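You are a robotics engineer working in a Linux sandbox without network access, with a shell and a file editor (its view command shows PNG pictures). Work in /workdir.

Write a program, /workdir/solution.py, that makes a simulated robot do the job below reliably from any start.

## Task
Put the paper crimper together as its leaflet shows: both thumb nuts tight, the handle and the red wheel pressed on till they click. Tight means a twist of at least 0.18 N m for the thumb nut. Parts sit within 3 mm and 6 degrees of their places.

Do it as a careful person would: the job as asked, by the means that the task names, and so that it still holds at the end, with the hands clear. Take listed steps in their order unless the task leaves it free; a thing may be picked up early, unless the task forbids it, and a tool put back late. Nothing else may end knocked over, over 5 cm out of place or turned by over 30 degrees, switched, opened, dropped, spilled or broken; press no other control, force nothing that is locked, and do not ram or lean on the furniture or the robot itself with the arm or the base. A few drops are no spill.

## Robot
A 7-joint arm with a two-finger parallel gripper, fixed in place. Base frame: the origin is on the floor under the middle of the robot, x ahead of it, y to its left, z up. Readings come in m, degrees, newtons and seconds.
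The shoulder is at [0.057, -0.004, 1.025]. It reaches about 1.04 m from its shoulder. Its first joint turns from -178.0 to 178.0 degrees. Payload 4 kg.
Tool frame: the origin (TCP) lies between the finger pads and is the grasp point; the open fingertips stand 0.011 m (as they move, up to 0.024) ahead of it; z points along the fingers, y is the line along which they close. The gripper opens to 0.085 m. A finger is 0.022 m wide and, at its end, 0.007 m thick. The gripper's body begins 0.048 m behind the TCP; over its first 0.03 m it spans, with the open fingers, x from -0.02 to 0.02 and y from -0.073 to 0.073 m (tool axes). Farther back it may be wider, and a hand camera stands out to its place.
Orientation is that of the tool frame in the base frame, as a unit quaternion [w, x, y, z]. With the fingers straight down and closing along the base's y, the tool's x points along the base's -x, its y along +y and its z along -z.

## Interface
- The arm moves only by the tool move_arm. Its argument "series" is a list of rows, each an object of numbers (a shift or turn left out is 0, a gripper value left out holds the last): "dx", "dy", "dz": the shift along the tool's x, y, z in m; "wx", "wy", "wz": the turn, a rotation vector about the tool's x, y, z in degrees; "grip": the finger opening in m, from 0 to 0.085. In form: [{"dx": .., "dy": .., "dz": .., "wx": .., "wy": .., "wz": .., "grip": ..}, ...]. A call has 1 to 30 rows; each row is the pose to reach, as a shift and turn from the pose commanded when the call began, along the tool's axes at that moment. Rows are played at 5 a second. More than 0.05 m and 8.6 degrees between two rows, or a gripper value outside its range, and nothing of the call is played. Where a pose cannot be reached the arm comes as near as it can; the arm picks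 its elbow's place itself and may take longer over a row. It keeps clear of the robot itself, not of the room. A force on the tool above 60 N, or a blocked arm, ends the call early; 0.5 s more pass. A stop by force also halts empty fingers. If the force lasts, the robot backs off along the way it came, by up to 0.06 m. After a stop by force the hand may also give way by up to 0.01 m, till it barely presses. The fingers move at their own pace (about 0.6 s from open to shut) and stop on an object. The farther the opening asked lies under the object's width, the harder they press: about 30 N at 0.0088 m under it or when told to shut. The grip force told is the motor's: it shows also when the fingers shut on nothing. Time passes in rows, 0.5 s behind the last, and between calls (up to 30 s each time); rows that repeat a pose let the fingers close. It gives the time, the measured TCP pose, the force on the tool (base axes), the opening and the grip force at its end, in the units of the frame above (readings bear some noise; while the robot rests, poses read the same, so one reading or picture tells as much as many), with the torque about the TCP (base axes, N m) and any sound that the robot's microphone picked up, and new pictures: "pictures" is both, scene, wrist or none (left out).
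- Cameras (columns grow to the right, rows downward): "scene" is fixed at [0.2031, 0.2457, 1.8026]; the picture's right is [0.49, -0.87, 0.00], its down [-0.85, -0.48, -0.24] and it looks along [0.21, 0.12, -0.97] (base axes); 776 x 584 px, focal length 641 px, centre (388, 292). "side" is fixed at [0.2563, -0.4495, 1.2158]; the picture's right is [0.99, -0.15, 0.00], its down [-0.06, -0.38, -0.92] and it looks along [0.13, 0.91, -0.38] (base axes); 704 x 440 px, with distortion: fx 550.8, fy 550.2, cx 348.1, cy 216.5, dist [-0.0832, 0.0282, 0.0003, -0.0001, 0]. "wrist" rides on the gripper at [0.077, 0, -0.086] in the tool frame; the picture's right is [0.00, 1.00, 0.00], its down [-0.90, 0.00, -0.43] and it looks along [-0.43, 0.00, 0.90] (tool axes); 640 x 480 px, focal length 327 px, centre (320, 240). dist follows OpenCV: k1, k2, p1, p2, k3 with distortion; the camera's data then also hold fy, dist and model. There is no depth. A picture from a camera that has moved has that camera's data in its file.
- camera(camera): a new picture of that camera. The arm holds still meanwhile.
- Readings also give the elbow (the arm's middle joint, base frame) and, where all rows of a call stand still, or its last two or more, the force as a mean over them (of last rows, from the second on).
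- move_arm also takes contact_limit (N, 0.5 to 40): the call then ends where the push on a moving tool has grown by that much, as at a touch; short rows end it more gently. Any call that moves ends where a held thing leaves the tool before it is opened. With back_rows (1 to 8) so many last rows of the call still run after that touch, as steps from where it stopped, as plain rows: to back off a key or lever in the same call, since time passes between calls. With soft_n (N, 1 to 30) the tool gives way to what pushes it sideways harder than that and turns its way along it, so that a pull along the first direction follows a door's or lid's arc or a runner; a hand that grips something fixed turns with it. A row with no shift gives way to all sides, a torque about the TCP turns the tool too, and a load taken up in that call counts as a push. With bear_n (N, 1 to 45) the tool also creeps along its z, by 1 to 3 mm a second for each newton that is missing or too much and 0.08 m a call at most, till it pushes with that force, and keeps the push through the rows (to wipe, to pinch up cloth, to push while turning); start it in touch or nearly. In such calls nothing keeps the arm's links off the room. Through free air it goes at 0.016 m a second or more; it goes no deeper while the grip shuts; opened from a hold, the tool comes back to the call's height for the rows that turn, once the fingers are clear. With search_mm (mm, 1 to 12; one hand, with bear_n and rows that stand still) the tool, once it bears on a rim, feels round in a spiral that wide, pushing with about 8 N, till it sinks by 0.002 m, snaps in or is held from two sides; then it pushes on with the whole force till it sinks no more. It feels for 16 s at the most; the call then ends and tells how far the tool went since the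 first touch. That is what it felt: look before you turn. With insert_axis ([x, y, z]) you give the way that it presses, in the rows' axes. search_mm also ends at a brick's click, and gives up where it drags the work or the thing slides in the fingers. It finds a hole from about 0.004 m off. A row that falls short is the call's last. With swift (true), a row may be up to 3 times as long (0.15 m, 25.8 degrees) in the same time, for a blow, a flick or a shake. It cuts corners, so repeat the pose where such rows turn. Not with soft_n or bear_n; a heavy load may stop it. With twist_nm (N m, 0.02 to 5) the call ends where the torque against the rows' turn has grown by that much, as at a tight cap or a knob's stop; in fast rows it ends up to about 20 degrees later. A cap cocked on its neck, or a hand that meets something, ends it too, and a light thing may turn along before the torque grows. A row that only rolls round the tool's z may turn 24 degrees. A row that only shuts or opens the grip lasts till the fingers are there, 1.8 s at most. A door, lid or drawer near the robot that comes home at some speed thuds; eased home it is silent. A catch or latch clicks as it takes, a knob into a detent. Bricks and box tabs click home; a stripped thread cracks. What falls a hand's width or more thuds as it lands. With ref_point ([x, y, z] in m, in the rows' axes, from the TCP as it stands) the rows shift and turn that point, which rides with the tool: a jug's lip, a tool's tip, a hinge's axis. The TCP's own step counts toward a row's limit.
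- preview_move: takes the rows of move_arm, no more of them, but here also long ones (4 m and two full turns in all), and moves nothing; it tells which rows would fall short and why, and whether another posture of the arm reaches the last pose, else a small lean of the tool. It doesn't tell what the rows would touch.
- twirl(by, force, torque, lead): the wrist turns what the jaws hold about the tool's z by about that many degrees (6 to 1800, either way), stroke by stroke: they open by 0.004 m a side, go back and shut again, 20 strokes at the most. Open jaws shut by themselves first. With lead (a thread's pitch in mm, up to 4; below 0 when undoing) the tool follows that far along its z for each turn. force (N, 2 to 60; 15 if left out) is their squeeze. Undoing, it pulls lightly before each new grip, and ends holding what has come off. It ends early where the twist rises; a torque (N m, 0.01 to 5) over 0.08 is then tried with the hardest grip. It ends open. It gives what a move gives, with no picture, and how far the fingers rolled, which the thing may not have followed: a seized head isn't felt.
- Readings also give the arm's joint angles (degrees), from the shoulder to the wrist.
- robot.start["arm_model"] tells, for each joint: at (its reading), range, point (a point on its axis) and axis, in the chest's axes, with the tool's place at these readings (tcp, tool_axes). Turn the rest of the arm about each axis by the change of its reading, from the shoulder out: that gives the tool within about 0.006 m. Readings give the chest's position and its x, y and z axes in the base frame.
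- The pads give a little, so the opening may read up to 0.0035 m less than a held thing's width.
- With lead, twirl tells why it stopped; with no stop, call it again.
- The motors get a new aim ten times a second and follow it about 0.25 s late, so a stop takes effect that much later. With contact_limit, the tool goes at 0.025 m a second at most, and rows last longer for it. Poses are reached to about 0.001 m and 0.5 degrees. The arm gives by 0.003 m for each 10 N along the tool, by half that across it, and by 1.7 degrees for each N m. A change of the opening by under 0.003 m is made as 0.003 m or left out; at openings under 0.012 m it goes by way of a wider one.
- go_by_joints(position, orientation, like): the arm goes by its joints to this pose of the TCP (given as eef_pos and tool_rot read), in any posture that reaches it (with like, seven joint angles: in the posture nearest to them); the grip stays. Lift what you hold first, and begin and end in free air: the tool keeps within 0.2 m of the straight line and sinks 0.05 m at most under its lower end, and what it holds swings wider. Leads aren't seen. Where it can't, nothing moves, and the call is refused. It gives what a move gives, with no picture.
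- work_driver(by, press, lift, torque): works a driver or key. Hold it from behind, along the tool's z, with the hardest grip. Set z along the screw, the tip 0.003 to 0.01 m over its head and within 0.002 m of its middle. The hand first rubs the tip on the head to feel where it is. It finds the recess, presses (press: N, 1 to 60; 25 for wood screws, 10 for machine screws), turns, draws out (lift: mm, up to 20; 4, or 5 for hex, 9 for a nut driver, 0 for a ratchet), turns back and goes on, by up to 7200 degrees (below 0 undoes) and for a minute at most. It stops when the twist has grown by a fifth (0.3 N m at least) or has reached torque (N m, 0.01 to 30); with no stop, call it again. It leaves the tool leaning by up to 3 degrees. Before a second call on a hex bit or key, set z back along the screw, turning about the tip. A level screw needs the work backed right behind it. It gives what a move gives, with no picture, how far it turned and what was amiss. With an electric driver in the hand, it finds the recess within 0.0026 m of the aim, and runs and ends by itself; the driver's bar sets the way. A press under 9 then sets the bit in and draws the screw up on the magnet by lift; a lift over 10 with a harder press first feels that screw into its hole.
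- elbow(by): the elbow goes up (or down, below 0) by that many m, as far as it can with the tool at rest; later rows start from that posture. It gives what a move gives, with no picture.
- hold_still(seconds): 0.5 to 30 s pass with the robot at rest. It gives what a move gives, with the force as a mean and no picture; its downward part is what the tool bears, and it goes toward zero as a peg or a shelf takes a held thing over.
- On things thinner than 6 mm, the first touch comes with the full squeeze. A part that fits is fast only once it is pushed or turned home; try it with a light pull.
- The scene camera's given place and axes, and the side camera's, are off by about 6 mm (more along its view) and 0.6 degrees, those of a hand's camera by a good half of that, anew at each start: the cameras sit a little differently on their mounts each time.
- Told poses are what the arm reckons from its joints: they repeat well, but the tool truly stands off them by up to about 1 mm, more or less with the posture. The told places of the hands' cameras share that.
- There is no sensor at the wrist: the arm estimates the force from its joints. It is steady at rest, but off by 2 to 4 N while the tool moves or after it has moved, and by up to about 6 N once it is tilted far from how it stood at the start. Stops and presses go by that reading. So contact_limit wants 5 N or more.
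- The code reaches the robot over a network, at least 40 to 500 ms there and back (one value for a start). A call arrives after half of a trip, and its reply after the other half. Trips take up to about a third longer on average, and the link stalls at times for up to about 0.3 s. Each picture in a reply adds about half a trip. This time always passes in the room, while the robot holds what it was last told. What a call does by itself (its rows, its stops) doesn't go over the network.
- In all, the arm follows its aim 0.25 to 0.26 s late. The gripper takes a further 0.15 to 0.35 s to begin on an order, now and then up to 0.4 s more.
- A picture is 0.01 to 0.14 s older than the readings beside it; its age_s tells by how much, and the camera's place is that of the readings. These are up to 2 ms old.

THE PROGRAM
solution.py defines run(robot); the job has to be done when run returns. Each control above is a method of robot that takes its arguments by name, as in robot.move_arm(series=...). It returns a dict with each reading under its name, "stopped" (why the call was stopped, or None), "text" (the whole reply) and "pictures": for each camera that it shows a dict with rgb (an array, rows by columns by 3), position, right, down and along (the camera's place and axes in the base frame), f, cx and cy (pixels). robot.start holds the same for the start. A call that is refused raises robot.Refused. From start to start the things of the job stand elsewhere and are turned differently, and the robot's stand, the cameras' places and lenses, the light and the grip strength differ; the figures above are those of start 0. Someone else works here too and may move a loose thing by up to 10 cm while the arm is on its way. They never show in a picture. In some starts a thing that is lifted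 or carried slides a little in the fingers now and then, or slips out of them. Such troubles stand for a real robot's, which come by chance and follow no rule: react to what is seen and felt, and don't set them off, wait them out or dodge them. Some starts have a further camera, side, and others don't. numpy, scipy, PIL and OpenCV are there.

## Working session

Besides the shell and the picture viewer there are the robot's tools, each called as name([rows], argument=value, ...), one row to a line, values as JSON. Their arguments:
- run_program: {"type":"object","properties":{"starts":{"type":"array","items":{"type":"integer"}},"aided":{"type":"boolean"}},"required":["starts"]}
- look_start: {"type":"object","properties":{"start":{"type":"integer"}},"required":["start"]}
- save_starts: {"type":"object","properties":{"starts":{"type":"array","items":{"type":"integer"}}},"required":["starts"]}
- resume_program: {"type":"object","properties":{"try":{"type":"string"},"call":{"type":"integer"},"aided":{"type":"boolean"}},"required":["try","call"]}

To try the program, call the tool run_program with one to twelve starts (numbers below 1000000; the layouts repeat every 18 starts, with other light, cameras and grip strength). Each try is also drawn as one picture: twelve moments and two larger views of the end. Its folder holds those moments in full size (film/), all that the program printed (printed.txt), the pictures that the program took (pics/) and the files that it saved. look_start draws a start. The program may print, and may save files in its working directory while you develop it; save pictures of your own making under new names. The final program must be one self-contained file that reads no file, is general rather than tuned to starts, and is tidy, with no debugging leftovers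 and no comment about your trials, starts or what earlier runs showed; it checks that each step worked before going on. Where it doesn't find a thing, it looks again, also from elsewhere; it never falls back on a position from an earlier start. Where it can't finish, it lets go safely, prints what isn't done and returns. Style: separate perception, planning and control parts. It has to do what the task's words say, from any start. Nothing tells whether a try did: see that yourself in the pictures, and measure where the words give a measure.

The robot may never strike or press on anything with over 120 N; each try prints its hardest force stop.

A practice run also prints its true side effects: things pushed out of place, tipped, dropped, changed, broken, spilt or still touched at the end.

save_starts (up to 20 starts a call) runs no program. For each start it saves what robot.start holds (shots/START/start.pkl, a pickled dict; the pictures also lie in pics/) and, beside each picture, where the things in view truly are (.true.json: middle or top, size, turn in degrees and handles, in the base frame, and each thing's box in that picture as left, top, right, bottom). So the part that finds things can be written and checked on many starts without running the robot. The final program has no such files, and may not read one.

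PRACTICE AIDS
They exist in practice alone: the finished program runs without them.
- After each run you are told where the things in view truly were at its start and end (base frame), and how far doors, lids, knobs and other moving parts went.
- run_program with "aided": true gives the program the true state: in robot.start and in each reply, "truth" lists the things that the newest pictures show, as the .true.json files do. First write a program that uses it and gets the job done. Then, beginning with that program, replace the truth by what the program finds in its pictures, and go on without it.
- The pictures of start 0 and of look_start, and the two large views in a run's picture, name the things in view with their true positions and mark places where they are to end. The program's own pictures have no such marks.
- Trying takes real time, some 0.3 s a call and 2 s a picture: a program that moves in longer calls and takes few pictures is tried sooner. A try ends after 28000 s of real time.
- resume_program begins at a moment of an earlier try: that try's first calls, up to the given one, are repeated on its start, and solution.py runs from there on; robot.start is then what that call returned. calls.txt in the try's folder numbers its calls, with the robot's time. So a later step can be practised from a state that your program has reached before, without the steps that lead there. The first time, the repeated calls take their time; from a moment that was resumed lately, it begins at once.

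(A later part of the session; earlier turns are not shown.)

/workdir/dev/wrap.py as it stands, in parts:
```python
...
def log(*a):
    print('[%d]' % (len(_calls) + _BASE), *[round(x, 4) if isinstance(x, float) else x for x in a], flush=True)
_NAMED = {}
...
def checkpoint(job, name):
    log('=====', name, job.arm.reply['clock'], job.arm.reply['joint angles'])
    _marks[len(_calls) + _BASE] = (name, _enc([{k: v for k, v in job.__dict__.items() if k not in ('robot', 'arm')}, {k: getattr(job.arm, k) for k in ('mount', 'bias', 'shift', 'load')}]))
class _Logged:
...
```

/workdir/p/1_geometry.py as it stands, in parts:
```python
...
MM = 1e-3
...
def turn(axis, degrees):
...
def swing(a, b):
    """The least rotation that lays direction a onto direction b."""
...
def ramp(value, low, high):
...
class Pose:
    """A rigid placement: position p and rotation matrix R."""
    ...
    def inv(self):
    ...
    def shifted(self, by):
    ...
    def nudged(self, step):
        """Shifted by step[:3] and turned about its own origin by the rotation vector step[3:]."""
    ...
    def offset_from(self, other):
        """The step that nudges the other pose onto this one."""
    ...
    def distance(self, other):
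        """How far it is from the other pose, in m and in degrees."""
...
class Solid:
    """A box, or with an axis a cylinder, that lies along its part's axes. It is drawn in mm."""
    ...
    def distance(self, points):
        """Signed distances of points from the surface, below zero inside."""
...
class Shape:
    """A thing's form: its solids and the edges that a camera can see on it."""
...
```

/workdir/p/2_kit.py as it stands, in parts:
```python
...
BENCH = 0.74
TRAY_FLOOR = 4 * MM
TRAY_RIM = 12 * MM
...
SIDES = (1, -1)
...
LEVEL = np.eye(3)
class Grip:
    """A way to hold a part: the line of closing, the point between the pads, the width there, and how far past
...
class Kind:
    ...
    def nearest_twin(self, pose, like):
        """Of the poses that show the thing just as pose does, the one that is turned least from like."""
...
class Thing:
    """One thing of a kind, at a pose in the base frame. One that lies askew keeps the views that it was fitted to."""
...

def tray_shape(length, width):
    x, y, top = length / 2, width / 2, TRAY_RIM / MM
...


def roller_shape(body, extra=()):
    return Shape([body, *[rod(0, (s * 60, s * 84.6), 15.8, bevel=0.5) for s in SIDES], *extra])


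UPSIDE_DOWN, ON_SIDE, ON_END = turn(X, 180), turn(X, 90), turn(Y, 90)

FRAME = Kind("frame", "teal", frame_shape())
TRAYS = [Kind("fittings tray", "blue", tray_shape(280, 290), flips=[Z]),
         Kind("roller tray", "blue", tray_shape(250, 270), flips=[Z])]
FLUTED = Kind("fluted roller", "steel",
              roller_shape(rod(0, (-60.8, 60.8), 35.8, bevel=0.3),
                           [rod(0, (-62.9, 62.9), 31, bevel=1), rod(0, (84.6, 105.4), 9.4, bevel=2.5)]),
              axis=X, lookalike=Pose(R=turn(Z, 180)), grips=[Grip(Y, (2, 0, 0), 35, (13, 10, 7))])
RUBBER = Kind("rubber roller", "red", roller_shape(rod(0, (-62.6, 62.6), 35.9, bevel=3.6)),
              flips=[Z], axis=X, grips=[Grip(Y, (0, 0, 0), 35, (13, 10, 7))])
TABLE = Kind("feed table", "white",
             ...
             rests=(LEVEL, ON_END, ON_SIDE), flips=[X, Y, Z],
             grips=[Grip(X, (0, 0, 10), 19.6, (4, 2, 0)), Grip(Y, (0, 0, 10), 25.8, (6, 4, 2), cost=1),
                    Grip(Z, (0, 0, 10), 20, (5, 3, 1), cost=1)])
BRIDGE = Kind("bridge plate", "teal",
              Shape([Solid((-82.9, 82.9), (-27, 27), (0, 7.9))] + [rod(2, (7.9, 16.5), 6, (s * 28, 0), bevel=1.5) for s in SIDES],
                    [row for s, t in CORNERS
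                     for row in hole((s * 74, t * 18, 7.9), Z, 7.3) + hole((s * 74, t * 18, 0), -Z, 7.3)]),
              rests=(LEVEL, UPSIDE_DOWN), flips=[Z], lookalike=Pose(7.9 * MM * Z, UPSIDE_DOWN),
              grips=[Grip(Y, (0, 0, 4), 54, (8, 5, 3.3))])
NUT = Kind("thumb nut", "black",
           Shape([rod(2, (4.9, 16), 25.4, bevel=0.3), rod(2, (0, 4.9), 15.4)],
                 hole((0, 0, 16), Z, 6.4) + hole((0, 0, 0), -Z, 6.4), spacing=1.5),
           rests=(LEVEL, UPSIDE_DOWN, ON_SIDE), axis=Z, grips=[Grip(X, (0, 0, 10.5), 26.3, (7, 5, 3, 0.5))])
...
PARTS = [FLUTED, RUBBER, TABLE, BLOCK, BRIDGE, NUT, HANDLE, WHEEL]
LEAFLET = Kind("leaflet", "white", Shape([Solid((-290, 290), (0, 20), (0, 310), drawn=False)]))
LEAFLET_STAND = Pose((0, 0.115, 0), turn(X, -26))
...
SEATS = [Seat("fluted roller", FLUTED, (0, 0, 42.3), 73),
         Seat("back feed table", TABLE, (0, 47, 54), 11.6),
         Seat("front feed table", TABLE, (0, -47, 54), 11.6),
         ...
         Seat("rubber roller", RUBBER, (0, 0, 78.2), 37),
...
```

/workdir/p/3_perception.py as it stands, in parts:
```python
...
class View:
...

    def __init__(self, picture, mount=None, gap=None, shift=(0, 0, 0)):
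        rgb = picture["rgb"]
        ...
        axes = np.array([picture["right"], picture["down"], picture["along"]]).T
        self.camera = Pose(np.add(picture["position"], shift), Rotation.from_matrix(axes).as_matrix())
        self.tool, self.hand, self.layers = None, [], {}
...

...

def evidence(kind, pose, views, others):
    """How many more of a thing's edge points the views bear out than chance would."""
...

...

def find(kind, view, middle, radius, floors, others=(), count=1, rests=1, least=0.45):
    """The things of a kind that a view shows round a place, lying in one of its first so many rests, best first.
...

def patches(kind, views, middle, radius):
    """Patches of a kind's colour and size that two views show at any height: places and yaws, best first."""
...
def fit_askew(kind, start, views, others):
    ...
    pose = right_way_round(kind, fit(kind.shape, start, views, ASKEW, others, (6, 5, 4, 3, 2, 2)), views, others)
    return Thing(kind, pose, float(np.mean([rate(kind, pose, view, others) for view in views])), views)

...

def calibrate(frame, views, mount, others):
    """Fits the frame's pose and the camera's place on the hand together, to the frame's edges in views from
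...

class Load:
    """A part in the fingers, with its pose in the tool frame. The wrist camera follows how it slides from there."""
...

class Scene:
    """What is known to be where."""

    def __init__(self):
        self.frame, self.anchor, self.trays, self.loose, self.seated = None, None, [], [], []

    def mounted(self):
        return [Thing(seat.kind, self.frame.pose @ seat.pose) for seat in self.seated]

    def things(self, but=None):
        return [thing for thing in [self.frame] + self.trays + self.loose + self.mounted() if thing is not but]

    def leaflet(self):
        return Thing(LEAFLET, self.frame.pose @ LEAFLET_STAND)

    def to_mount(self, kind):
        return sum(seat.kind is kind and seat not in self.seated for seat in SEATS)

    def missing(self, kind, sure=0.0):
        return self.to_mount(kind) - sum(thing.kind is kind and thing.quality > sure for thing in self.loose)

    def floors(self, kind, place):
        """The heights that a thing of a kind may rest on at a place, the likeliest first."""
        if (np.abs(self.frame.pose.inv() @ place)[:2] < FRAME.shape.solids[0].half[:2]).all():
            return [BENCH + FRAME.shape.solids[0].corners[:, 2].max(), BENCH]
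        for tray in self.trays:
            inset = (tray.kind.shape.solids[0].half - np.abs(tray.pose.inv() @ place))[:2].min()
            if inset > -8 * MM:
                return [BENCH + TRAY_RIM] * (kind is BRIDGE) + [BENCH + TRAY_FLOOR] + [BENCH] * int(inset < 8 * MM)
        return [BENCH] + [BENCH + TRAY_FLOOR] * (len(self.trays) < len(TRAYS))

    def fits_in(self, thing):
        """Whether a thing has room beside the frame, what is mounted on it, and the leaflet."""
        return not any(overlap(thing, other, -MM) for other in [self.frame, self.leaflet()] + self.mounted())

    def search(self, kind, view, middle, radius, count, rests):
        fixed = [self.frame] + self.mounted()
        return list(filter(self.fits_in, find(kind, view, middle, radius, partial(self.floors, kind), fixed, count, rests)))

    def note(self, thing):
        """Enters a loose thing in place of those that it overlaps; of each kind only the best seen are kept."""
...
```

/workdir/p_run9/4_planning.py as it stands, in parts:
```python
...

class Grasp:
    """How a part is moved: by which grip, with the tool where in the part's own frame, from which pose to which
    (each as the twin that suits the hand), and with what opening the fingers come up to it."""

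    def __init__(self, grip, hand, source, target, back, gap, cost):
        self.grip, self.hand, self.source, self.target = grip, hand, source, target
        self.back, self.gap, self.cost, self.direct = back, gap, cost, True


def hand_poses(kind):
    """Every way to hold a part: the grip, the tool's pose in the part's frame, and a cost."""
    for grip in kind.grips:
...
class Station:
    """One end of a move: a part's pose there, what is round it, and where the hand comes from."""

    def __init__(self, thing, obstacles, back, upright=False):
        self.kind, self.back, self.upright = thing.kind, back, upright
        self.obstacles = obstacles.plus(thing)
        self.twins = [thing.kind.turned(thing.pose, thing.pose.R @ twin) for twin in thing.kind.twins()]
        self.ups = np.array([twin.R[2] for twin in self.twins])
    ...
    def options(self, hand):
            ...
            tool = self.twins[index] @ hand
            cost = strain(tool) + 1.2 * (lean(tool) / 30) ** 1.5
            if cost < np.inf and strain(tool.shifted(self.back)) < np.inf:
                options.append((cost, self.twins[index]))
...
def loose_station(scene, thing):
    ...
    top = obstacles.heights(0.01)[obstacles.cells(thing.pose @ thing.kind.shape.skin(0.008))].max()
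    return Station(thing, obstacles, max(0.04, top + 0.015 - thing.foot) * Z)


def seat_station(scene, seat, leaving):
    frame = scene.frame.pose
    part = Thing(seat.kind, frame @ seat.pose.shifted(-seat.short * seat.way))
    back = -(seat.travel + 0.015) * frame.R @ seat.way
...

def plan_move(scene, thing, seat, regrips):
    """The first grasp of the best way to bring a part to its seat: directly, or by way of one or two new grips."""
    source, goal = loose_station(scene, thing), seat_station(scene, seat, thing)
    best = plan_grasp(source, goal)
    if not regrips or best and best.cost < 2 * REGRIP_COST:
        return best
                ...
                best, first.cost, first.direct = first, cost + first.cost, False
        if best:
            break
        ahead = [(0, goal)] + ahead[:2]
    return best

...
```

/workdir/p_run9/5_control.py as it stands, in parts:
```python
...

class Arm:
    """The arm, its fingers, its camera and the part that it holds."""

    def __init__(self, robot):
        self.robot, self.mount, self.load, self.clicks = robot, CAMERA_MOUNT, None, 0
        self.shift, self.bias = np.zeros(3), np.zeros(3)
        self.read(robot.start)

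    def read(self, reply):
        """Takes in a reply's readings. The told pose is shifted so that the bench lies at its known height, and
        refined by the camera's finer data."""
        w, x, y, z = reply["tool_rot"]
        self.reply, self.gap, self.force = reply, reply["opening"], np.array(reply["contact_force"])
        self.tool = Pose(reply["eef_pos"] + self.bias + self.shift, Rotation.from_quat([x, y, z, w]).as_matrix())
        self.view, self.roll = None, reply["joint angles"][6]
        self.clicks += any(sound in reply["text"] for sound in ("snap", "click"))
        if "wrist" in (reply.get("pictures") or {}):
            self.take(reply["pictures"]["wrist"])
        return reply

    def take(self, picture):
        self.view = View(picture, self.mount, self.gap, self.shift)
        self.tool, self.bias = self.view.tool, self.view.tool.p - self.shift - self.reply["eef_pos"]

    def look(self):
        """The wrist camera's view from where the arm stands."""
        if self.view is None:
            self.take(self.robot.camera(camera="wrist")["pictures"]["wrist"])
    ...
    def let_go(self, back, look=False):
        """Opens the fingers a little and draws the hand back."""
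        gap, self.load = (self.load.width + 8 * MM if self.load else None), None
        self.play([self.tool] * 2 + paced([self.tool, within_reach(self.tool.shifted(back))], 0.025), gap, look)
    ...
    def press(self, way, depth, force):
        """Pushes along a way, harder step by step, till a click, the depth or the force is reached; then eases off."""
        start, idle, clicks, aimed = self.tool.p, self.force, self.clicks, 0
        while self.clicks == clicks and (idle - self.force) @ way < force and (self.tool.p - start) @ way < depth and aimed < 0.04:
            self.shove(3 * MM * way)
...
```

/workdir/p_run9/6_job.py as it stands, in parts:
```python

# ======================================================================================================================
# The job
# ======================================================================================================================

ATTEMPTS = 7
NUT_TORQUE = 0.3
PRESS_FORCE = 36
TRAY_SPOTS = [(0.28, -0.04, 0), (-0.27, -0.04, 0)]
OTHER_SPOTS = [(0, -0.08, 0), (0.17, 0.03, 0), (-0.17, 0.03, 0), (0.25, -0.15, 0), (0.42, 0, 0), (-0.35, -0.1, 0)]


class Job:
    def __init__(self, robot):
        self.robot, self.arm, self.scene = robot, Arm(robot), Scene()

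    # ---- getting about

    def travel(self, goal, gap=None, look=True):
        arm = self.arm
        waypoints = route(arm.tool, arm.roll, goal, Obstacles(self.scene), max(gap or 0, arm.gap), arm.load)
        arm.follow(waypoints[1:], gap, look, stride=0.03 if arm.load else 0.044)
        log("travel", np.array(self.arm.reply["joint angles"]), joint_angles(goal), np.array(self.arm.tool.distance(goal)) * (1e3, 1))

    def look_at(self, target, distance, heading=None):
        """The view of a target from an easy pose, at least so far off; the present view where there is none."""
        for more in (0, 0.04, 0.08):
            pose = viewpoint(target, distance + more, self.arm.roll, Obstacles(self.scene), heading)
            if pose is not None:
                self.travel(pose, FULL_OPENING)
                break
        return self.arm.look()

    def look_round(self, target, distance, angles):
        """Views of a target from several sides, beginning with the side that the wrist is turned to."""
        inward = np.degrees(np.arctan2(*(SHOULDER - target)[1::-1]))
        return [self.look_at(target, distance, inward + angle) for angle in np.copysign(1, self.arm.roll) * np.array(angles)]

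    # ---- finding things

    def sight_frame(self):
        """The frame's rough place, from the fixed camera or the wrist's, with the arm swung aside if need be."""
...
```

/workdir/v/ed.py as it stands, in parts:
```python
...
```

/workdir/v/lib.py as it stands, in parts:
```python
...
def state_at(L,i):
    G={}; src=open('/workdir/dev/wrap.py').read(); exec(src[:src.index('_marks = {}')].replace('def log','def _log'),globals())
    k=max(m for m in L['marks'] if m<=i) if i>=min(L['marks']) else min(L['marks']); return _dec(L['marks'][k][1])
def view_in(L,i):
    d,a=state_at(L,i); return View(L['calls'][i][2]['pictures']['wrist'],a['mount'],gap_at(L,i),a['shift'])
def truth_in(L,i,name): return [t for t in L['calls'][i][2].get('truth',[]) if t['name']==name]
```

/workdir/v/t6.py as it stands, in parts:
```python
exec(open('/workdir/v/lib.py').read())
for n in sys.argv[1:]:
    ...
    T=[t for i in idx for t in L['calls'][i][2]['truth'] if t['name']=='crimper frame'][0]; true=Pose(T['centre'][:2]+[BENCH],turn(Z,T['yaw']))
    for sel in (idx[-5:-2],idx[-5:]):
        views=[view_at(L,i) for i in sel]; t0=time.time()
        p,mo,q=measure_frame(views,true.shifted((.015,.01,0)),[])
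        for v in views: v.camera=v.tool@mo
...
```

View /workdir/v/a.png

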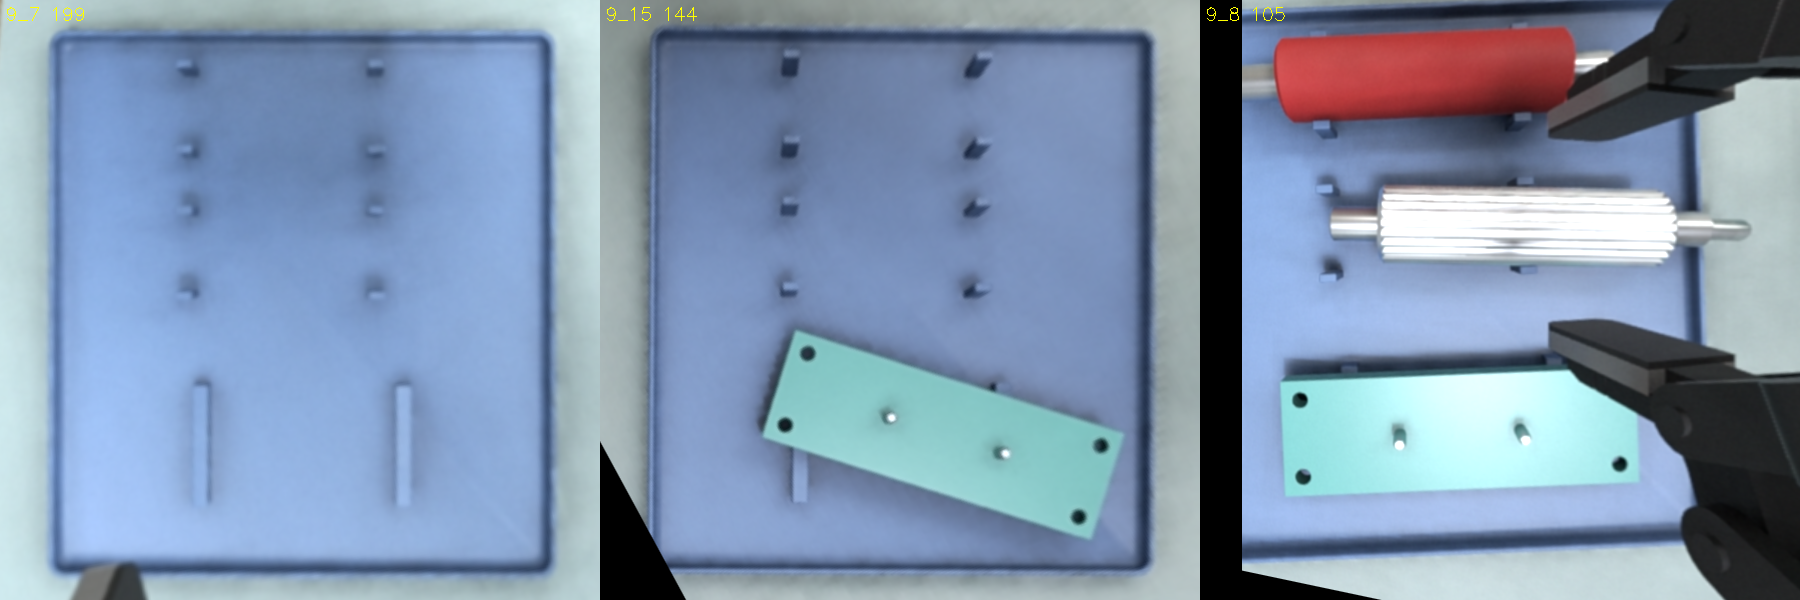

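```bash
cd /workdir; cat > /tmp/e.py <<'E'
exec(open('/workdir/v/ed.py').read())
# ---- kit
between('K','def tray_shape','def roller_shape','''def tray_shape(length, width, fixtures=()):
    x, y, top = length / 2, width / 2, TRAY_RIM / MM
    solids = [Solid((-x + 1, x - 1), (-y + 1, y - 1), (0, TRAY_FLOOR / MM), drawn=False), *fixtures]
    for s in SIDES:
        solids += [Solid((s * x, s * (x - 4)), (-y, y), (0, top), bevel=1.5),
                   Solid((-x, x), (s * y, s * (y - 4)), (0, top), bevel=1.5)]
    return Shape(solids, spacing=8)


''')
sub('K','''UPSIDE_DOWN, ON_SIDE, ON_END = turn(X, 180), turn(X, 90), turn(Y, 90)
''','''UPSIDE_DOWN, ON_SIDE, ON_END = turn(X, 180), turn(X, 90), turn(Y, 90)
CHOCKS = [Solid((x - 4, x + 4), (y - 2, y + 2), (4, 23), drawn=False) for x in (-56, 37) for y in (3, 46, 75, 117)]
RIBS = [Solid((s * 46, s * 54), (-102, -42), (4, 12), drawn=False) for s in SIDES]
ROLLER_GRIPS = [Grip(Y, (x, 0, 0), 35, (13, 10, 7), cost=abs(x) / 10) for x in (0, -22, 22)]
''')
sub('K','tray_shape(250, 270)','tray_shape(250, 270, CHOCKS + RIBS)')
sub('K','grips=[Grip(Y, (2, 0, 0), 35, (13, 10, 7))])','grips=ROLLER_GRIPS)')
sub('K','grips=[Grip(Y, (0, 0, 0), 35, (13, 10, 7))])','grips=ROLLER_GRIPS)')
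sub('K','19.6, (4, 2, 0))','19.6, (4, 2, 0, -2))')
# ---- perception
sub('P','def __init__(self, picture, mount=None, gap=None, shift=(0, 0, 0)):','def __init__(self, picture, mount=None, gap=None):')
sub('P','Pose(np.add(picture["position"], shift), ','Pose(picture["position"], ')
between('P','def find(kind','def patches','''def find(kind, view, middle, radius, floors, others=(), count=1, rests=(0,), least=0.45):
    """The things of a kind that a view shows round a place, lying in one of its rests (by number), best first.
    floors(place) gives the heights that a thing may lie on there."""
    found = []
    for index in rests:
        for place, yaw, _ in likely_places(kind, index, view, middle, radius, floors(middle)[0], count + 2):
            for floor in floors(place):
                merit, thing = settle(kind, kind.rests[index], place, yaw, floor, view, others)
                if thing and thing.quality > least:
                    found.append((merit - 0.1 * (index >= kind.usual), thing))
    kept = []
    for _, thing in sorted(found, key=lambda f: -f[0]):
        if not any(overlap(thing, other) for other in kept):
            kept.append(thing)
    return kept[:count]


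''')
sub('P','''def evidence(kind''','''def rate_all(kind, pose, views, others):
    return float(np.mean([rate(kind, pose, view, others) for view in views]))


def evidence(kind''')
sub('P','float(np.mean([rate(kind, pose, view, others) for view in views])), views)','rate_all(kind, pose, views, others), views)')
between('P','def calibrate','class Load','''def calibrate(frame, mount, slack, views, others):
    """Fits the frame's pose and the camera's place on the hand together, to the frame's edges in views from
    several sides and to the open pads in them. Gives both, and how well the views bear them out."""
    belief = block_diag(stiffness((30, 30, 0.3), (0.1, 0.1, 10)), stiffness((5, 5, 5), (0.6, 0.6, 0.6)) / slack ** 2)
    frame_prior, mount_prior = Pose(np.r_[frame.p[:2], BENCH], turn(Z, frame.yaw)), mount
    for reach in (9, 7, 5, 4, 3, 3, 2, 2):
        groups = []
        for view in views:
            view.camera = view.tool @ mount
            for kind, pose in ((FRAME, frame), (OPEN_PADS, view.tool)):
                outline = Outline(kind.shape, pose, view, others)
                if not outline.scant:
                    jacobian = np.c_[outline.jacobian(view, frame.p) * (kind is FRAME),
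                                     -outline.jacobian(view, view.camera.p) @ block_diag(view.tool.R, view.tool.R)]
                    groups.append((jacobian, *outline.match(view, reach if kind is FRAME else min(reach, 3))))
        step = robust_step(groups, belief, np.r_[frame.offset_from(frame_prior), mount.offset_from(mount_prior)], reach)
        frame, mount = frame.nudged(step[:6]), mount.nudged(step[6:])
    return frame, mount, np.median([rate(FRAME, frame, view, others) for view in views])


def measure_frame(near, mount, views, seated):
    """The frame's pose, the camera's place on the hand and their quality, from views of the frame near a pose.
    A camera's place that has been measured before is kept."""
    mount, slack = (mount_by_pads(views), 1) if mount is CAMERA_MOUNT else (mount, 0.01)
    for view in views:
        view.camera = view.tool @ mount
    starts = [frame.pose for frame in (find_frame(view, near.p, 0.1) for view in views[:3]) if frame] + [near]
    fits = [calibrate(start, mount, slack, views, [Thing(seat.kind, start @ seat.pose) for seat in seated]) for start in starts]
    frame, mount, quality = max(fits, key=lambda fitted: fitted[2])
    for view in views:
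        view.camera = view.tool @ mount
    return frame, mount, quality


''')
between('P','class Scene',None,'''class Scene:
    """What is known to be where, and the tool poses at which parts have been gripped."""

    def __init__(self):
        self.frame, self.anchor, self.trays, self.loose, self.seated, self.gripped = None, None, [], [], [], []

    def mounted(self):
        return [Thing(seat.kind, self.frame.pose @ seat.pose) for seat in self.seated]

    def things(self, but=None):
        return [thing for thing in [self.frame] + self.trays + self.loose + self.mounted() if thing is not but]

    def leaflet(self):
        return Thing(LEAFLET, self.frame.pose @ LEAFLET_STAND)

    def to_mount(self, kind):
        return sum(seat.kind is kind and seat not in self.seated for seat in SEATS)

    def missing(self, kind):
        return self.to_mount(kind) > sum(thing.kind is kind for thing in self.loose)

    def floors(self, kind, place):
        """The heights that a thing of a kind may rest on at a place, the likeliest first."""
        if (np.abs(self.frame.pose.inv() @ place)[:2] < FRAME.shape.solids[0].half[:2]).all():
            return [BENCH + FRAME.shape.solids[0].corners[:, 2].max(), BENCH]
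        for tray in self.trays:
            inset = (tray.kind.shape.solids[0].half - np.abs(tray.pose.inv() @ place))[:2].min()
            if inset > -8 * MM:
                return [BENCH + TRAY_RIM] * (kind is BRIDGE) + [BENCH + TRAY_FLOOR] + [BENCH] * int(inset < 8 * MM)
        return [BENCH] + [BENCH + TRAY_FLOOR] * (len(self.trays) < len(TRAYS))

    def fits_in(self, thing):
        """Whether a thing has room beside the frame, what is mounted on it, and the leaflet."""
        return not any(overlap(thing, other, MM if other.kind is thing.kind else -MM)
                       for other in [self.frame, self.leaflet()] + self.mounted())

    def is_new(self, thing):
        return self.fits_in(thing) and not any(overlap(thing, other) for other in self.loose if other.kind is thing.kind)

    def search(self, kind, view, middle, radius, count, rests):
        fixed = [self.frame] + self.mounted()
        return list(filter(self.fits_in, find(kind, view, middle, radius, partial(self.floors, kind), fixed, count, rests)))

    def note(self, thing):
        """Enters a loose thing in place of those that it overlaps; of each kind only the best seen are kept."""
        kept = sorted([other for other in self.loose if not overlap(thing, other)] + [thing], key=lambda t: -t.quality)
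        self.loose = []
        for other in kept:
            if self.missing(other.kind):
                self.loose.append(other)

    def restock(self, views, spots):
        """Finds the trays and the loose parts anew, in a view of each tray. The trays face as the frame does."""
        pairs = [[tray for kind, view, spot in zip(kinds, views, spots)
                  for tray in find(kind, view, spot, 0.14, lambda place: [BENCH], [self.frame], least=0.35)]
                 for kinds in itertools.permutations(TRAYS)]
        self.trays = [Thing(tray.kind, tray.kind.nearest_twin(tray.pose, self.frame.pose), tray.quality)
                      for tray in max(pairs, key=lambda trays: sum(tray.quality for tray in trays))]
        self.loose = []
        for (view, spot), kind in itertools.product(zip(views, spots), filter(self.to_mount, PARTS)):
            for thing in self.search(kind, view, spot, 0.25, self.to_mount(kind), range(kind.usual)):
                if all(thing.quality > other.quality for other in self.loose if overlap(thing, other)):
                    self.note(thing)

    def confirm(self, thing, view):
        """A loose thing as a close view shows it, or None when it isn't there."""
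        kind = thing.kind
        self.loose.remove(thing)
        found = list(filter(self.is_new, self.search(kind, view, thing.centre, 0.03, 2, range(len(kind.rests)))))
        seen = min(found, key=lambda t: np.linalg.norm(t.centre - thing.centre) - 0.05 * t.quality, default=None)
        if thing.views:
            askew = fit_askew(kind, thing.pose, thing.views + [view], self.things())
            flat = rate_all(kind, seen.pose, askew.views, self.things()) if seen else 0
            if rate(kind, askew.pose, view, self.things()) > 0.4 and askew.quality > flat + 0.05:
                seen = askew
        if seen:
            self.loose.append(seen)
        return seen

    def strays(self, kind, views, middle):
        """The patches of a kind's colour round a place that no known part accounts for."""
        alike = [thing for thing in self.loose + self.mounted() if thing.kind.colour == kind.colour]
        return [(place, yaw) for place, yaw in patches(kind, views, middle, 0.18)
                if (self.leaflet().pose.inv() @ place)[1] < 0.03
                and all(thing.kind.shape.distance(thing.pose.inv() @ place[None])[0] > 5 * MM for thing in alike)]

    def identify(self, kind, views, place, yaw):
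        """Enters the thing of a kind that two close views show at a place: as lying flat, unless they clearly
        show it askew."""
        others, best = self.things(), Thing(kind, Pose(), 0.0)
        for view, rest in itertools.product(views, range(len(kind.rests))):
            for thing in filter(self.is_new, self.search(kind, view, place, 0.03, 2, [rest])):
                pose = fit(kind.shape, thing.pose, views, LYING, others)
                best = max(best, Thing(kind, pose, rate_all(kind, pose, views, others)), key=lambda t: t.quality)
        log("flat", best.centre * 1e3, best.pose.yaw, best.pose.R[2], best.quality)
        if best.quality < 0.8:
            askew = find_askew(kind, views, place, yaw, others)
            log("askew", askew.centre * 1e3, askew.pose.yaw, askew.pose.R[2], askew.quality)
            if askew.quality > best.quality + 0.08 and self.is_new(askew):
                best = askew
        if best.quality > 0.5:
            self.note(best)

    def place_frame(self, pose):
        self.anchor = Pose(np.r_[pose.p[:2], BENCH], turn(Z, pose.yaw))
        self.frame = Thing(FRAME, self.anchor)

    def track_frame(self, view, others=()):
        """Fits the frame anew to a close view; tells how well the view bears it out."""
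        others = self.mounted() + list(others)
        belief = stiffness((1, 1, 0.5), (0.1, 0.1, 0.25))
        pose = fit(FRAME.shape, self.frame.pose, [view], belief, others, (5, 3, 2, 2), self.anchor)
        self.frame = Thing(FRAME, pose, rate(FRAME, pose, view, others))
        return self.frame.quality

    def at_seat(self, seat, views):
        """The part that views show at a seat or on its way into it."""
        kind, frame, others = seat.kind, self.frame.pose, self.things()
        shifts = -np.arange(0, seat.travel + 2 * MM, 0.7 * MM)[:, None] * (frame.R @ seat.way)
        starts = [frame @ seat.pose] + [best_shift(kind, frame @ seat.pose @ Pose(R=R), view, shifts, others)[1]
                                        for view in views for R in [LEVEL] + [turn(Z, 180)] * (kind is FLUTED)]
        belief = stiffness((0.7, 0.7, 2), (1.5, 1.5, 1.5), frame.R @ swing(Z, -seat.way))
        poses = [fit(kind.shape, start, views, belief, others) for start in starts]
        things = [Thing(kind, pose, rate_all(kind, pose, views, others), views) for pose in poses]
        return max(things, key=lambda thing: thing.quality + 0.1 * (thing is things[0]))

    def misfit(self, seat, thing):
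        return seat.kind.misfit(thing.pose, self.frame.pose @ seat.pose)

    def in_guide(self, seat, thing):
        """Whether a part stands on its way into its seat, where the frame already guides it."""
        place, way = self.frame.pose @ seat.pose, self.frame.pose.R @ seat.way
        back = np.clip((place @ seat.kind.shape.centre - thing.centre) @ way, 0, seat.travel - 2 * MM)
        return seat.kind.misfit(thing.pose, place.shifted(-back * way)) < 4 * MM
''')
# ---- planning
between('L','class Grasp','def hand_poses','''class Grasp:
    """How a part is moved: by which grip, with the tool where in the part's own frame, from which pose to which
    (each as the twin that suits the hand), and with what opening the fingers come up to it. A direct grasp takes it
    to its seat; a guided one takes up a part that is already on its way in."""

    def __init__(self, grip, hand, source, target, back, gap, cost):
        self.grip, self.hand, self.source, self.target = grip, hand, source, target
        self.back, self.gap, self.cost, self.direct, self.guided = back, gap, cost, True, False


''')
sub('L','''    """One end of a move: a part's pose there, what is round it, and where the hand comes from."""

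    def __init__(self, thing, obstacles, back, upright=False):
        self.kind, self.back, self.upright = thing.kind, back, upright
        self.obstacles = obstacles.plus(thing)
''','''    """One end of a move: a part's pose there, what is round it, where the hand comes from, and the tool poses
    that have been tried before."""

    def __init__(self, thing, obstacles, back, upright=False, tried=()):
        self.kind, self.back, self.upright = thing.kind, back, upright
        self.tried = [tool for tool in tried if np.linalg.norm(tool.p - thing.centre) < 0.06]
        self.obstacles = obstacles.plus(thing)
''')
sub('L','''            cost = strain(tool) + 1.2 * (lean(tool) / 30) ** 1.5
''','''            repeats = sum(np.less(tool.distance(other), (5 * MM, 10)).all() for other in self.tried)
            cost = strain(tool) + 1.2 * (lean(tool) / 30) ** 1.5 + 1.5 * repeats
''')
sub('L','- thing.foot) * Z)','- thing.foot) * Z, tried=scene.gripped)')
sub('L','def seat_station(scene, seat, leaving):','def seat_station(scene, seat, leaving, short):')
sub('L','seat.pose.shifted(-seat.short * seat.way))','seat.pose.shifted(-short * seat.way))')
sub('L','''    source, goal = loose_station(scene, thing), seat_station(scene, seat, thing)
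    best = plan_grasp(source, goal)
''','''    best = scene.in_guide(seat, thing) and plan_push(scene, thing, seat)
    if best:
        return best
    source, goal = loose_station(scene, thing), seat_station(scene, seat, thing, seat.short)
    best = plan_grasp(source, goal)
''')
sub('L','''        if best:
            break
        ahead = [(0, goal)] + ahead[:2]
''','''        if best and best.cost < 4.6 * REGRIP_COST:
            break
        ahead = [(0, goal)] + ahead[:5]
''')
sub('L','def plan_move(','''def plan_push(scene, thing, seat):
    """The grasp that takes a part which stands in its guide all the way home, or None."""
    station = seat_station(scene, seat, thing, 0)
    grasp = plan_grasp(station, station)
    if grasp:
        grasp.source, grasp.target, grasp.guided = seat.kind.nearest_twin(thing.pose, grasp.source), grasp.source, True
    return grasp


def plan_move(''')
# ---- control
between('C','class Arm','    def look(self)','''class Arm:
    """The arm, its fingers, its camera and the part that it holds."""

    def __init__(self, robot):
        self.robot, self.mount, self.load, self.clicked, self.bias = robot, CAMERA_MOUNT, None, False, np.zeros(3)
        self.read(robot.start)

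    def read(self, reply):
        """Takes in a reply's readings. The told pose is refined by the camera's finer data."""
        w, x, y, z = reply["tool_rot"]
        self.reply, self.gap, self.force = reply, reply["opening"], np.array(reply["contact_force"])
        self.tool = Pose(reply["eef_pos"] + self.bias, Rotation.from_quat([x, y, z, w]).as_matrix())
        self.view, self.roll = None, reply["joint angles"][6]
        self.clicked |= any(sound in reply["text"] for sound in ("snap", "click"))
        if "wrist" in (reply.get("pictures") or {}):
            self.take(reply["pictures"]["wrist"])
        return reply

    def take(self, picture):
        self.view = View(picture, self.mount, self.gap)
        self.tool, self.bias = self.view.tool, self.view.tool.p - self.reply["eef_pos"]

    def overhead(self):
        """The fixed camera's view."""
        return View(self.robot.camera(camera="scene")["pictures"]["scene"])

''')
sub('C','''        start, idle, clicks, aimed = self.tool.p, self.force, self.clicks, 0
        while self.clicks == clicks and''','''        start, idle, aimed = self.tool.p, self.force, 0
        while not self.clicked and''')
open('/workdir/p/6_job.py','w').write('''
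# ======================================================================================================================
# The job
# ======================================================================================================================

ATTEMPTS = 8
NUT_TORQUE = 0.3
PRESS_FORCE = 36
TRAY_SPOTS = [(0.28, -0.04, 0), (-0.27, -0.04, 0)]
OTHER_SPOTS = [(0, -0.08, 0), (0.17, 0.03, 0), (-0.17, 0.03, 0), (0.25, -0.15, 0), (0.42, 0, 0), (-0.35, -0.1, 0)]


class Job:
    def __init__(self, robot):
        self.arm, self.scene, self.troubles = Arm(robot), Scene(), (Setback, robot.Refused)

    # ---- getting about

    def travel(self, goal, gap=None, look=True):
        arm = self.arm
        waypoints = route(arm.tool, arm.roll, goal, Obstacles(self.scene), max(gap or 0, arm.gap), arm.load)
        arm.follow(waypoints[1:], gap, look, stride=0.03 if arm.load else 0.044)
        log("travel", np.array(self.arm.reply["joint angles"]), joint_angles(goal), np.array(self.arm.tool.distance(goal)) * (1e3, 1))

    def look_at(self, target, distance, heading=None):
        """The view of a target from an easy pose, at least so far off; the present view where there is none."""
        for more in (0, 0.04, 0.08):
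            pose = viewpoint(target, distance + more, self.arm.roll, Obstacles(self.scene), heading)
            if pose is not None:
                self.travel(pose, FULL_OPENING)
                break
        return self.arm.look()

    def look_round(self, target, distance, angles=(-60, 60)):
        """Views of a target from several sides, beginning with the side that the wrist is turned to."""
        inward = np.degrees(np.arctan2(*(SHOULDER - target)[1::-1]))
        return [self.look_at(target, distance, inward + angle) for angle in np.copysign(1, self.arm.roll) * np.array(angles)]

    def look_at_seat(self, seat):
        return self.look_round((self.scene.frame.pose @ seat.pose).p, 0.22)

    # ---- finding things

    def sight_frame(self):
        """The frame's rough pose, from the fixed camera or the wrist's, with the arm swung aside if need be."""
        middle = np.array([0.3, 0.1, BENCH])
        for azimuth in (None, -45, 0, 45, 90):
            if azimuth is not None:
                self.travel(Pose(turn(Z, azimuth) @ (0.42, 0, 1.08), turn(Z, azimuth) @ FINGERS_DOWN), FULL_OPENING)
            frame = find_frame(self.arm.overhead(), middle, 0.7) or find_frame(self.arm.look(), middle, 0.7)
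            if frame:
                return frame.pose
        raise Setback("the frame wasn't found")

    def survey(self):
        """Measures the frame's pose and the camera's place on the hand, and finds the trays and the loose parts."""
        arm, scene = self.arm, self.scene
        for lost in (scene.frame is None, True):
            if lost:
                scene.place_frame(self.sight_frame())
            views = self.look_round(scene.frame.centre, 0.27, (-90, 0, 90))
            spots = sorted(scene.frame.pose @ TRAY_SPOTS, key=lambda spot: np.linalg.norm(spot - arm.tool.p))
            views += [self.look_at(spot, 0.36) for spot in spots]
            pose, mount, quality = measure_frame(scene.frame.pose, arm.mount, views, scene.seated)
            log("frame", pose.p * 1e3, pose.yaw, "mount", mount.offset_from(CAMERA_MOUNT) * 1e3, quality)
            if quality > 0.6:
                arm.mount = mount
                scene.place_frame(pose)
                scene.restock(views[3:], spots)
                for t in self.scene.trays + self.scene.loose: log("  seen", t.kind.name, t.centre * 1e3, round(t.pose.yaw), t.pose.R[2], round(t.quality, 2))
                return
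        raise Setback("the frame's pose stays unsure")

    def inspect(self, kind, place, yaw):
        log("inspect", place * 1e3, yaw)
        if self.scene.missing(kind):
            self.scene.identify(kind, self.look_round(place, 0.15 + kind.shape.radius), place, yaw)

    def hunt(self, kind, first):
        """Searches for the missing parts of a kind wherever and however they may lie, beginning at a first place."""
        scene, inspected = self.scene, []
        for spot in [first, *(scene.frame.pose @ (OTHER_SPOTS + TRAY_SPOTS))]:
            if not scene.missing(kind):
                break
            spot = np.r_[spot[:2], BENCH + 0.02]
            for place, yaw in scene.strays(kind, self.look_round(spot, 0.3), spot)[:3]:
                if all(np.linalg.norm(place - other) > 0.015 for other in inspected):
                    inspected.append(place)
                    self.inspect(kind, place, yaw)

    def take_stock(self, seat):
        """Looks at everything anew after a setback; a seat's parts that aren't where they lay are searched for."""
        scene, kind, here = self.scene, seat.kind, self.arm.tool.p
        before = [thing.pose for thing in scene.loose if thing.kind is kind]
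        self.free_hand()
        self.survey()
        moved = [t for t in scene.loose if t.kind is kind and all(kind.misfit(t.pose, pose) > 8 * MM for pose in before)]
        scene.loose = [thing for thing in scene.loose if thing not in moved]
        for thing in moved:
            self.inspect(kind, thing.centre, thing.pose.yaw)
        if scene.missing(kind):
            thing = scene.at_seat(seat, self.look_at_seat(seat))
            log("guide", thing.quality, (thing.pose.p - (scene.frame.pose @ seat.pose).p) * 1e3)
            if thing.quality > 0.55 and scene.is_new(thing):
                scene.note(thing)
        self.hunt(kind, here)

    # ---- picking up

    def choose(self, seat):
        """The loose part that is easiest to bring to a seat, and the grasp for it. One that lies askew goes first."""
        things = [thing for thing in self.scene.loose if thing.kind is seat.kind]
        for regrips in (False, True):
            plans = [(plan_move(self.scene, thing, seat, regrips or bool(thing.views)), thing) for thing in things]
            costs = [grasp.cost + 3 * np.linalg.norm(thing.centre - self.arm.tool.p) - 20 * bool(thing.views)
                     + 5 * ramp(-thing.quality, -0.7, -0.45) if grasp else np.inf for grasp, thing in plans]
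            if min(costs, default=np.inf) < (np.inf if regrips else 2.4 * REGRIP_COST):
                return plans[np.argmin(costs)]
        self.scene.loose = [thing for thing in self.scene.loose if thing not in things]
        raise Setback("it can't be gripped" if things else "it wasn't found")

    def fetch(self, seat):
        """Takes up a part for a seat, once two looks agree on how it lies."""
        for _ in range(4):
            grasp, thing = self.choose(seat)
            log("grasp", grasp.cost, grasp.direct, grasp.guided, "lean", lean(grasp.source @ grasp.hand), lean(grasp.target @ grasp.hand), grasp.grip.width)
            self.travel(hover_pose(grasp, thing.kind), grasp.gap)
            thing = self.scene.confirm(thing, self.arm.look())
            if thing is None:
                raise Setback("it isn't where it was")
            pose = thing.kind.nearest_twin(thing.pose, grasp.source)
            shift, twist = pose.distance(grasp.source)
            log("hover", thing.kind.name, thing.centre * 1e3, thing.quality, shift, twist, len(thing.views))
            if shift < 6 * MM and twist < 8:
                grasp.source = pose
                return self.pick(thing, grasp)
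        raise Setback("its pose stays unsure")

    def reach_for(self, thing, grasp):
        """Lowers the open fingers round a part, and measures it once more from there."""
        arm, kind, above, others = self.arm, thing.kind, self.arm.look(), self.scene.things()
        goal = grasp.source @ grasp.hand
        arm.follow([within_reach(goal.shifted(grasp.back))], stride=0.02)
        arm.feel([(goal, 0.025)], 10, look=True)
        if arm.tool.distance(goal)[0] > 4 * MM:
            raise Setback("the fingers met something")
        pose = fit(kind.shape, grasp.source, [arm.look()], LYING, others, (8, 5, 3, 2))
        log("down", (arm.tool.p - goal.p) * 1e3, (pose.p - grasp.source.p) * 1e3, rate(kind, pose, arm.look(), others))
        if not Outline(kind.shape, pose, arm.look(), others).scant and rate(kind, pose, arm.look(), others) < 0.35:
            raise Setback("it isn't between the fingers")
        if kind.misfit(pose, grasp.source) < 3 * MM:
            tilt = 2 if thing.views else 0.15
            pose = fit(kind.shape, pose, [above, arm.look()], stiffness((5, 5, 1.5), (tilt, tilt, 5)), others, (3, 2, 2))
        log("both", (pose.p - grasp.source.p) * 1e3)
        thing.pose = grasp.source = kind.nearest_twin(pose, grasp.source)
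        goal = grasp.source @ grasp.hand
        if np.greater(arm.tool.distance(goal), (1.3 * MM, 2)).any():
            arm.feel([(goal, 0.015)], 10)

    def pick(self, thing, grasp):
        """Grips a part and lifts it, unless it is to go on into its seat from where it is."""
        arm = self.arm
        self.scene.loose.remove(thing)
        self.scene.gripped.append(grasp.source @ grasp.hand)
        self.reach_for(thing, grasp)
        arm.grip(grasp.grip.width - 12 * MM, look=True)
        log("closed", arm.gap, arm.reply["grasp_force"], arm.force)
        if abs(arm.gap - grasp.grip.width) > 4 * MM:
            arm.grip(grasp.gap)
            raise Setback("the grip missed it")
        arm.load = Load(thing, grasp, arm.gap, arm.look(), self.scene.things())
        if not grasp.guided:
            self.draw_out(grasp.back, 0.025, 20)

    def draw_out(self, by, speed, limit):
        """Draws the load clear with a light pull; one that doesn't come is let go."""
        if self.arm.feel([(within_reach(self.arm.tool.shifted(by)), speed)], limit):
            self.arm.let_go(np.zeros(3))
            raise Setback("it is caught on something")
        self.arm.clicked = False

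    def set_down(self, goal):
        """Lays the held part down, with the tool at a pose or as near above it as the part lets it come."""
        load = self.arm.load
        self.travel(goal.shifted(0.03 * Z), look=False)
        self.arm.feel([(goal.shifted(-1.5 * MM * Z), 0.015)], 8)
        self.scene.note(Thing(load.kind, self.arm.tool @ load.pose))
        self.arm.let_go(0.05 * Z)

    # ---- putting in

    def way(self, seat):
        return self.scene.frame.pose.R @ seat.way

    def tool_for(self, seat, back):
        """The tool's pose that holds the load so far back from its seat."""
        load, frame = self.arm.load, self.scene.frame.pose
        target = seat.kind.nearest_twin(frame @ seat.pose, load.grasp.target)
        return target.shifted(-back * self.way(seat)) @ load.pose.inv()

    def remaining(self, seat):
        return float((self.tool_for(seat, 0).p - self.arm.tool.p) @ self.way(seat))

    def align(self, seat):
        """Brings the load just before its seat, by the camera's sight of both."""
        arm = self.arm
        for _ in range(4):
            if not arm.load.track(arm.look(), self.scene.things()):
                raise Setback("it has slid too far in the fingers")
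            quality = self.scene.track_frame(arm.look(), [Thing(seat.kind, arm.tool @ arm.load.pose)])
            goal = self.tool_for(seat, seat.travel + 5 * MM)
            log("align", self.scene.frame.pose.p * 1e3, self.scene.frame.pose.yaw, quality, (goal.p - arm.tool.p) * 1e3, goal.distance(arm.tool)[1], arm.force)
            if 0 < quality < 0.35:
                raise Setback("the frame isn't where it was")
            if np.less(goal.distance(arm.tool), (1.3 * MM, 1)).all():
                break
            arm.follow([goal], look=True, stride=0.008)

    def enter(self, seat):
        """Slides the load in as far as it goes freely; tells whether it got there, and straight."""
        arm, mouth = self.arm, seat.travel - 4 * MM
        free = seat.snug + (0 if arm.load.grasp.guided else seat.short)
        legs = [(seat.travel + 5 * MM, 0.003), (mouth, 0.01), (min(free + 5 * MM, mouth), 0.024), (free - MM, 0.012)]
        arm.feel([(self.tool_for(seat, back), speed) for back, speed in legs if back < self.remaining(seat) + 2 * MM],
                 9, look=seat.kind.long)
        log("enter", (self.remaining(seat) - free) * 1e3, arm.force)
        if self.remaining(seat) > free + 3 * MM:
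            arm.grope(self.way(seat))
        if seat.kind.long:
            arm.load.track(arm.look(), self.scene.things())
        goal = self.tool_for(seat, np.clip(self.remaining(seat), 0, free))
        misfit = seat.kind.misfit(arm.tool @ arm.load.pose, goal @ arm.load.pose)
        log("entered", misfit * 1e3, (arm.tool.p - goal.p) * 1e3)
        return misfit < 4.5 * MM

    def press_on(self, seat):
        """Presses the load home; tells whether it clicked."""
        if not self.arm.clicked:
            self.arm.press(self.way(seat), seat.snug + 6 * MM, PRESS_FORCE)
        return self.arm.clicked

    def screw_down(self, seat):
        """Screws the nut on till it is tight; where it gets tight too high up, it is eased back and run on again."""
        arm, place = self.arm, (self.scene.frame.pose @ seat.pose).p
        stance = np.r_[arm.tool.p[:2], place[2] + fingertip(arm.gap) + 5.5 * MM]
        arm.load = None
        for _ in range(12):
            if arm.twirl(600, NUT_TORQUE):
                nut = self.scene.at_seat(seat, [arm.look()])
                log("tight", (nut.pose.p[2] - place[2]) * 1e3, nut.quality)
                if nut.pose.p[2] - place[2] < 3 * MM or nut.quality < 0.5:
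                    return
                arm.twirl(-360, 2 * NUT_TORQUE)
            arm.feel([(Pose(stance, arm.tool.R), 0.01)], 8)
        raise Setback("it doesn't get tight")

    def insert(self, seat):
        if not self.arm.load.grasp.guided:
            self.travel(self.tool_for(seat, seat.travel + 0.02))
        for _ in range(3):
            if self.remaining(seat) > seat.travel:
                self.align(seat)
            if self.enter(seat):
                if seat.kind is NUT:
                    return self.screw_down(seat)
                if not seat.snug or self.press_on(seat):
                    return None
            self.draw_out((self.remaining(seat) - seat.travel - 0.012) * self.way(seat), 0.015, 12)
        raise Setback("it doesn't go in")

    def sits_right(self, seat, views):
        self.scene.track_frame(views[-1], [Thing(seat.kind, self.scene.frame.pose @ seat.pose)])
        thing = self.scene.at_seat(seat, views)
        log("seated", thing.quality, self.scene.misfit(seat, thing) * 1e3, (thing.pose.p - (self.scene.frame.pose @ seat.pose).p) * 1e3)
        return thing.quality > 0.4 and self.scene.misfit(seat, thing) < 3 * MM

    # ---- the whole

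    def mount(self, seat):
        """Brings a part to its seat, with new grips on the way where it needs them, and sees that it sits right."""
        arm, scene = self.arm, self.scene
        for thing in scene.loose:
            if thing.kind is seat.kind and scene.misfit(seat, thing) < 3 * MM and (not seat.snug or arm.clicked):
                return scene.loose.remove(thing)
        for _ in range(4):
            self.fetch(seat)
            checkpoint(self, seat.name + " held")
            if arm.load.grasp.direct:
                break
            self.set_down(arm.load.grasp.target @ arm.load.pose.inv())
        else:
            raise Setback("it can't be turned the right way")
        self.insert(seat)
        arm.let_go(-(min(seat.travel, 0.02) + 0.025) * self.way(seat), look=True)
        if not (self.sits_right(seat, [arm.look()]) or seat.snug or self.sits_right(seat, self.look_at_seat(seat))):
            raise Setback("it doesn't sit right")

    def free_hand(self):
        """Puts back what the hand still holds, if that came from a tray and is free, and lifts the hand."""
        arm = self.arm
        if arm.holding() and not arm.load.grasp.guided:
            self.draw_out(0.02 * Z, 0.025, 15)
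            self.set_down(arm.load.grasp.source @ arm.load.grasp.hand)
        else:
            arm.let_go(0.05 * Z)

    def fill(self, seat):
        """Mounts a seat's part, taking stock after each setback; tells whether it is done."""
        self.arm.clicked = False
        for attempt in range(ATTEMPTS):
            try:
                if attempt:
                    self.take_stock(seat)
                elif self.scene.frame is None:
                    self.survey()
                checkpoint(self, seat.name)
                self.mount(seat)
                return True
            except self.troubles as trouble:
                print(f"{seat.name}: {trouble}")
                log("SETBACK", trouble, self.arm.tool.p * 1e3)
                checkpoint(self, seat.name + " setback")
        return False

    def withdraw(self):
        """Ends with the hand empty and clear of the work."""
        try:
            self.free_hand()
            if self.scene.frame:
                self.look_at(self.scene.frame.centre, 0.3)
        except self.troubles:
            self.arm.let_go(0.05 * Z)

    def work(self):
        for seat in itertools.takewhile(self.fill, SEATS[len(self.scene.seated):]):
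            self.scene.seated.append(seat)
        self.withdraw()
        left = [seat.name for seat in SEATS if seat not in self.scene.seated]
        print("Not mounted: " + ", ".join(left) if left else "The crimper is put together.")


def run(robot):
    Job(robot).work()
''')
sub('C','''        gap, self.load = (self.load.width + 8 * MM if self.load else None), None''','''        gap, self.load = (self.load.width + 8 * MM if self.holding() else None), None''')
sub('/workdir/dev/wrap.py',"""    print('[%d]' % (len(_calls) + _BASE), *[round(x, 4) if isinstance(x, float) else x for x in a], flush=True)""","""    with open('log.txt', 'a') as f: print('[%d]' % (len(_calls) + _BASE), *[round(x, 4) if isinstance(x, float) else x for x in a], file=f)""")
sub('/workdir/dev/wrap.py',"('robot', 'arm')","('robot', 'arm', 'troubles')")
sub('/workdir/dev/wrap.py',"('mount', 'bias', 'shift', 'load')","('mount', 'bias', 'clicked', 'load')")
sub('/workdir/v/lib.py',"gap_at(L,i),a['shift'])","gap_at(L,i)) if 'shift' not in a else _shifted(View(L['calls'][i][2]['pictures']['wrist'],a['mount'],gap_at(L,i)),a['shift'])\ndef _shifted(v,s):\n    v.camera=v.camera.shifted(s); v.tool=v.tool.shifted(s); v.hand=[(h,v.tool) for h,_ in v.hand]; return v")
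sub('/workdir/v/t6.py',"measure_frame(views,true.shifted((.015,.01,0)),[])","measure_frame(true.shifted((.015,.01,0)),CAMERA_MOUNT,views,[])")
sub('/workdir/v/t6.py',"(idx[-5:-2],idx[-5:])","(idx[-5:],)")
E
python3 /tmp/e.py; export OMP_NUM_THREADS=1; (python3 v/t6.py 9_1 9_8 9_16 9_12 9_13 9_2 > /tmp/o1 & python3 v/t6.py 9_4 9_6 9_7 9_10 9_15 9_17 > /tmp/o2; wait); cat /tmp/o1 /tmp/o2
```

```text
9_1 5 [-1.03  0.58 -0.13] 0.01 [ 1.1   0.78  1.12 -0.04  1.1   2.32] 0.84 0.77 8.5s
9_8 5 [0.54 0.02 0.11] -0.02 [ -2.92  -2.02   6.79  -1.17 -11.74   2.45] 0.87 0.81 8.3s
9_16 5 [ 0.83  0.05 -0.65] 0.02 [-3.84  3.97  8.03 -0.5  -1.    2.2 ] 0.87 0.65 9.0s
9_12 5 [-0.35  0.53 -0.04] 0.02 [ 4.7   1.44 -1.15  1.7  -4.71  2.89] 0.92 0.77 9.2s
9_13 5 [-0.07  0.83 -0.05] 0.14 [-3.24  0.14  7.62  0.51 -7.94 -0.57] 0.85 0.8 8.8s
9_2 5 [-0.56 -0.54  0.03] 0.11 [-1.03 -2.7  -4.21  2.57 -2.68  5.2 ] 0.85 0.73 8.3s
9_4 5 [-0.1   0.33  0.84] 0.14 [ 1.84 -3.    3.27 -3.83  1.89 -1.03] 0.9 0.83 8.7s
9_6 5 [-0.73 -0.26 -0.01] -0.1 [-1.6  -0.73  6.5   1.02  3.59 -2.48] 0.88 0.87 8.5s
9_7 5 [-1.19 -0.39  0.01] 0.02 [ 1.07 -2.06  0.48  6.62 -5.08 -1.95] 0.85 0.75 8.6s
9_10 5 [0.02 0.67 0.1 ] 0.06 [ 3.72  1.92 -0.44 -4.71 -4.83  1.21] 0.8 0.74 9.2s
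9_15 5 [-0.19  0.16  0.22] -0.02 [ 4.57  0.83 -2.66  7.05 -0.3   8.9 ] 0.91 0.79 8.7s
9_17 5 [1.07 0.09 0.03] -0.02 [-1.51  3.03  3.98 -1.67 -1.17  4.58] 0.88 0.83 8.6s
```

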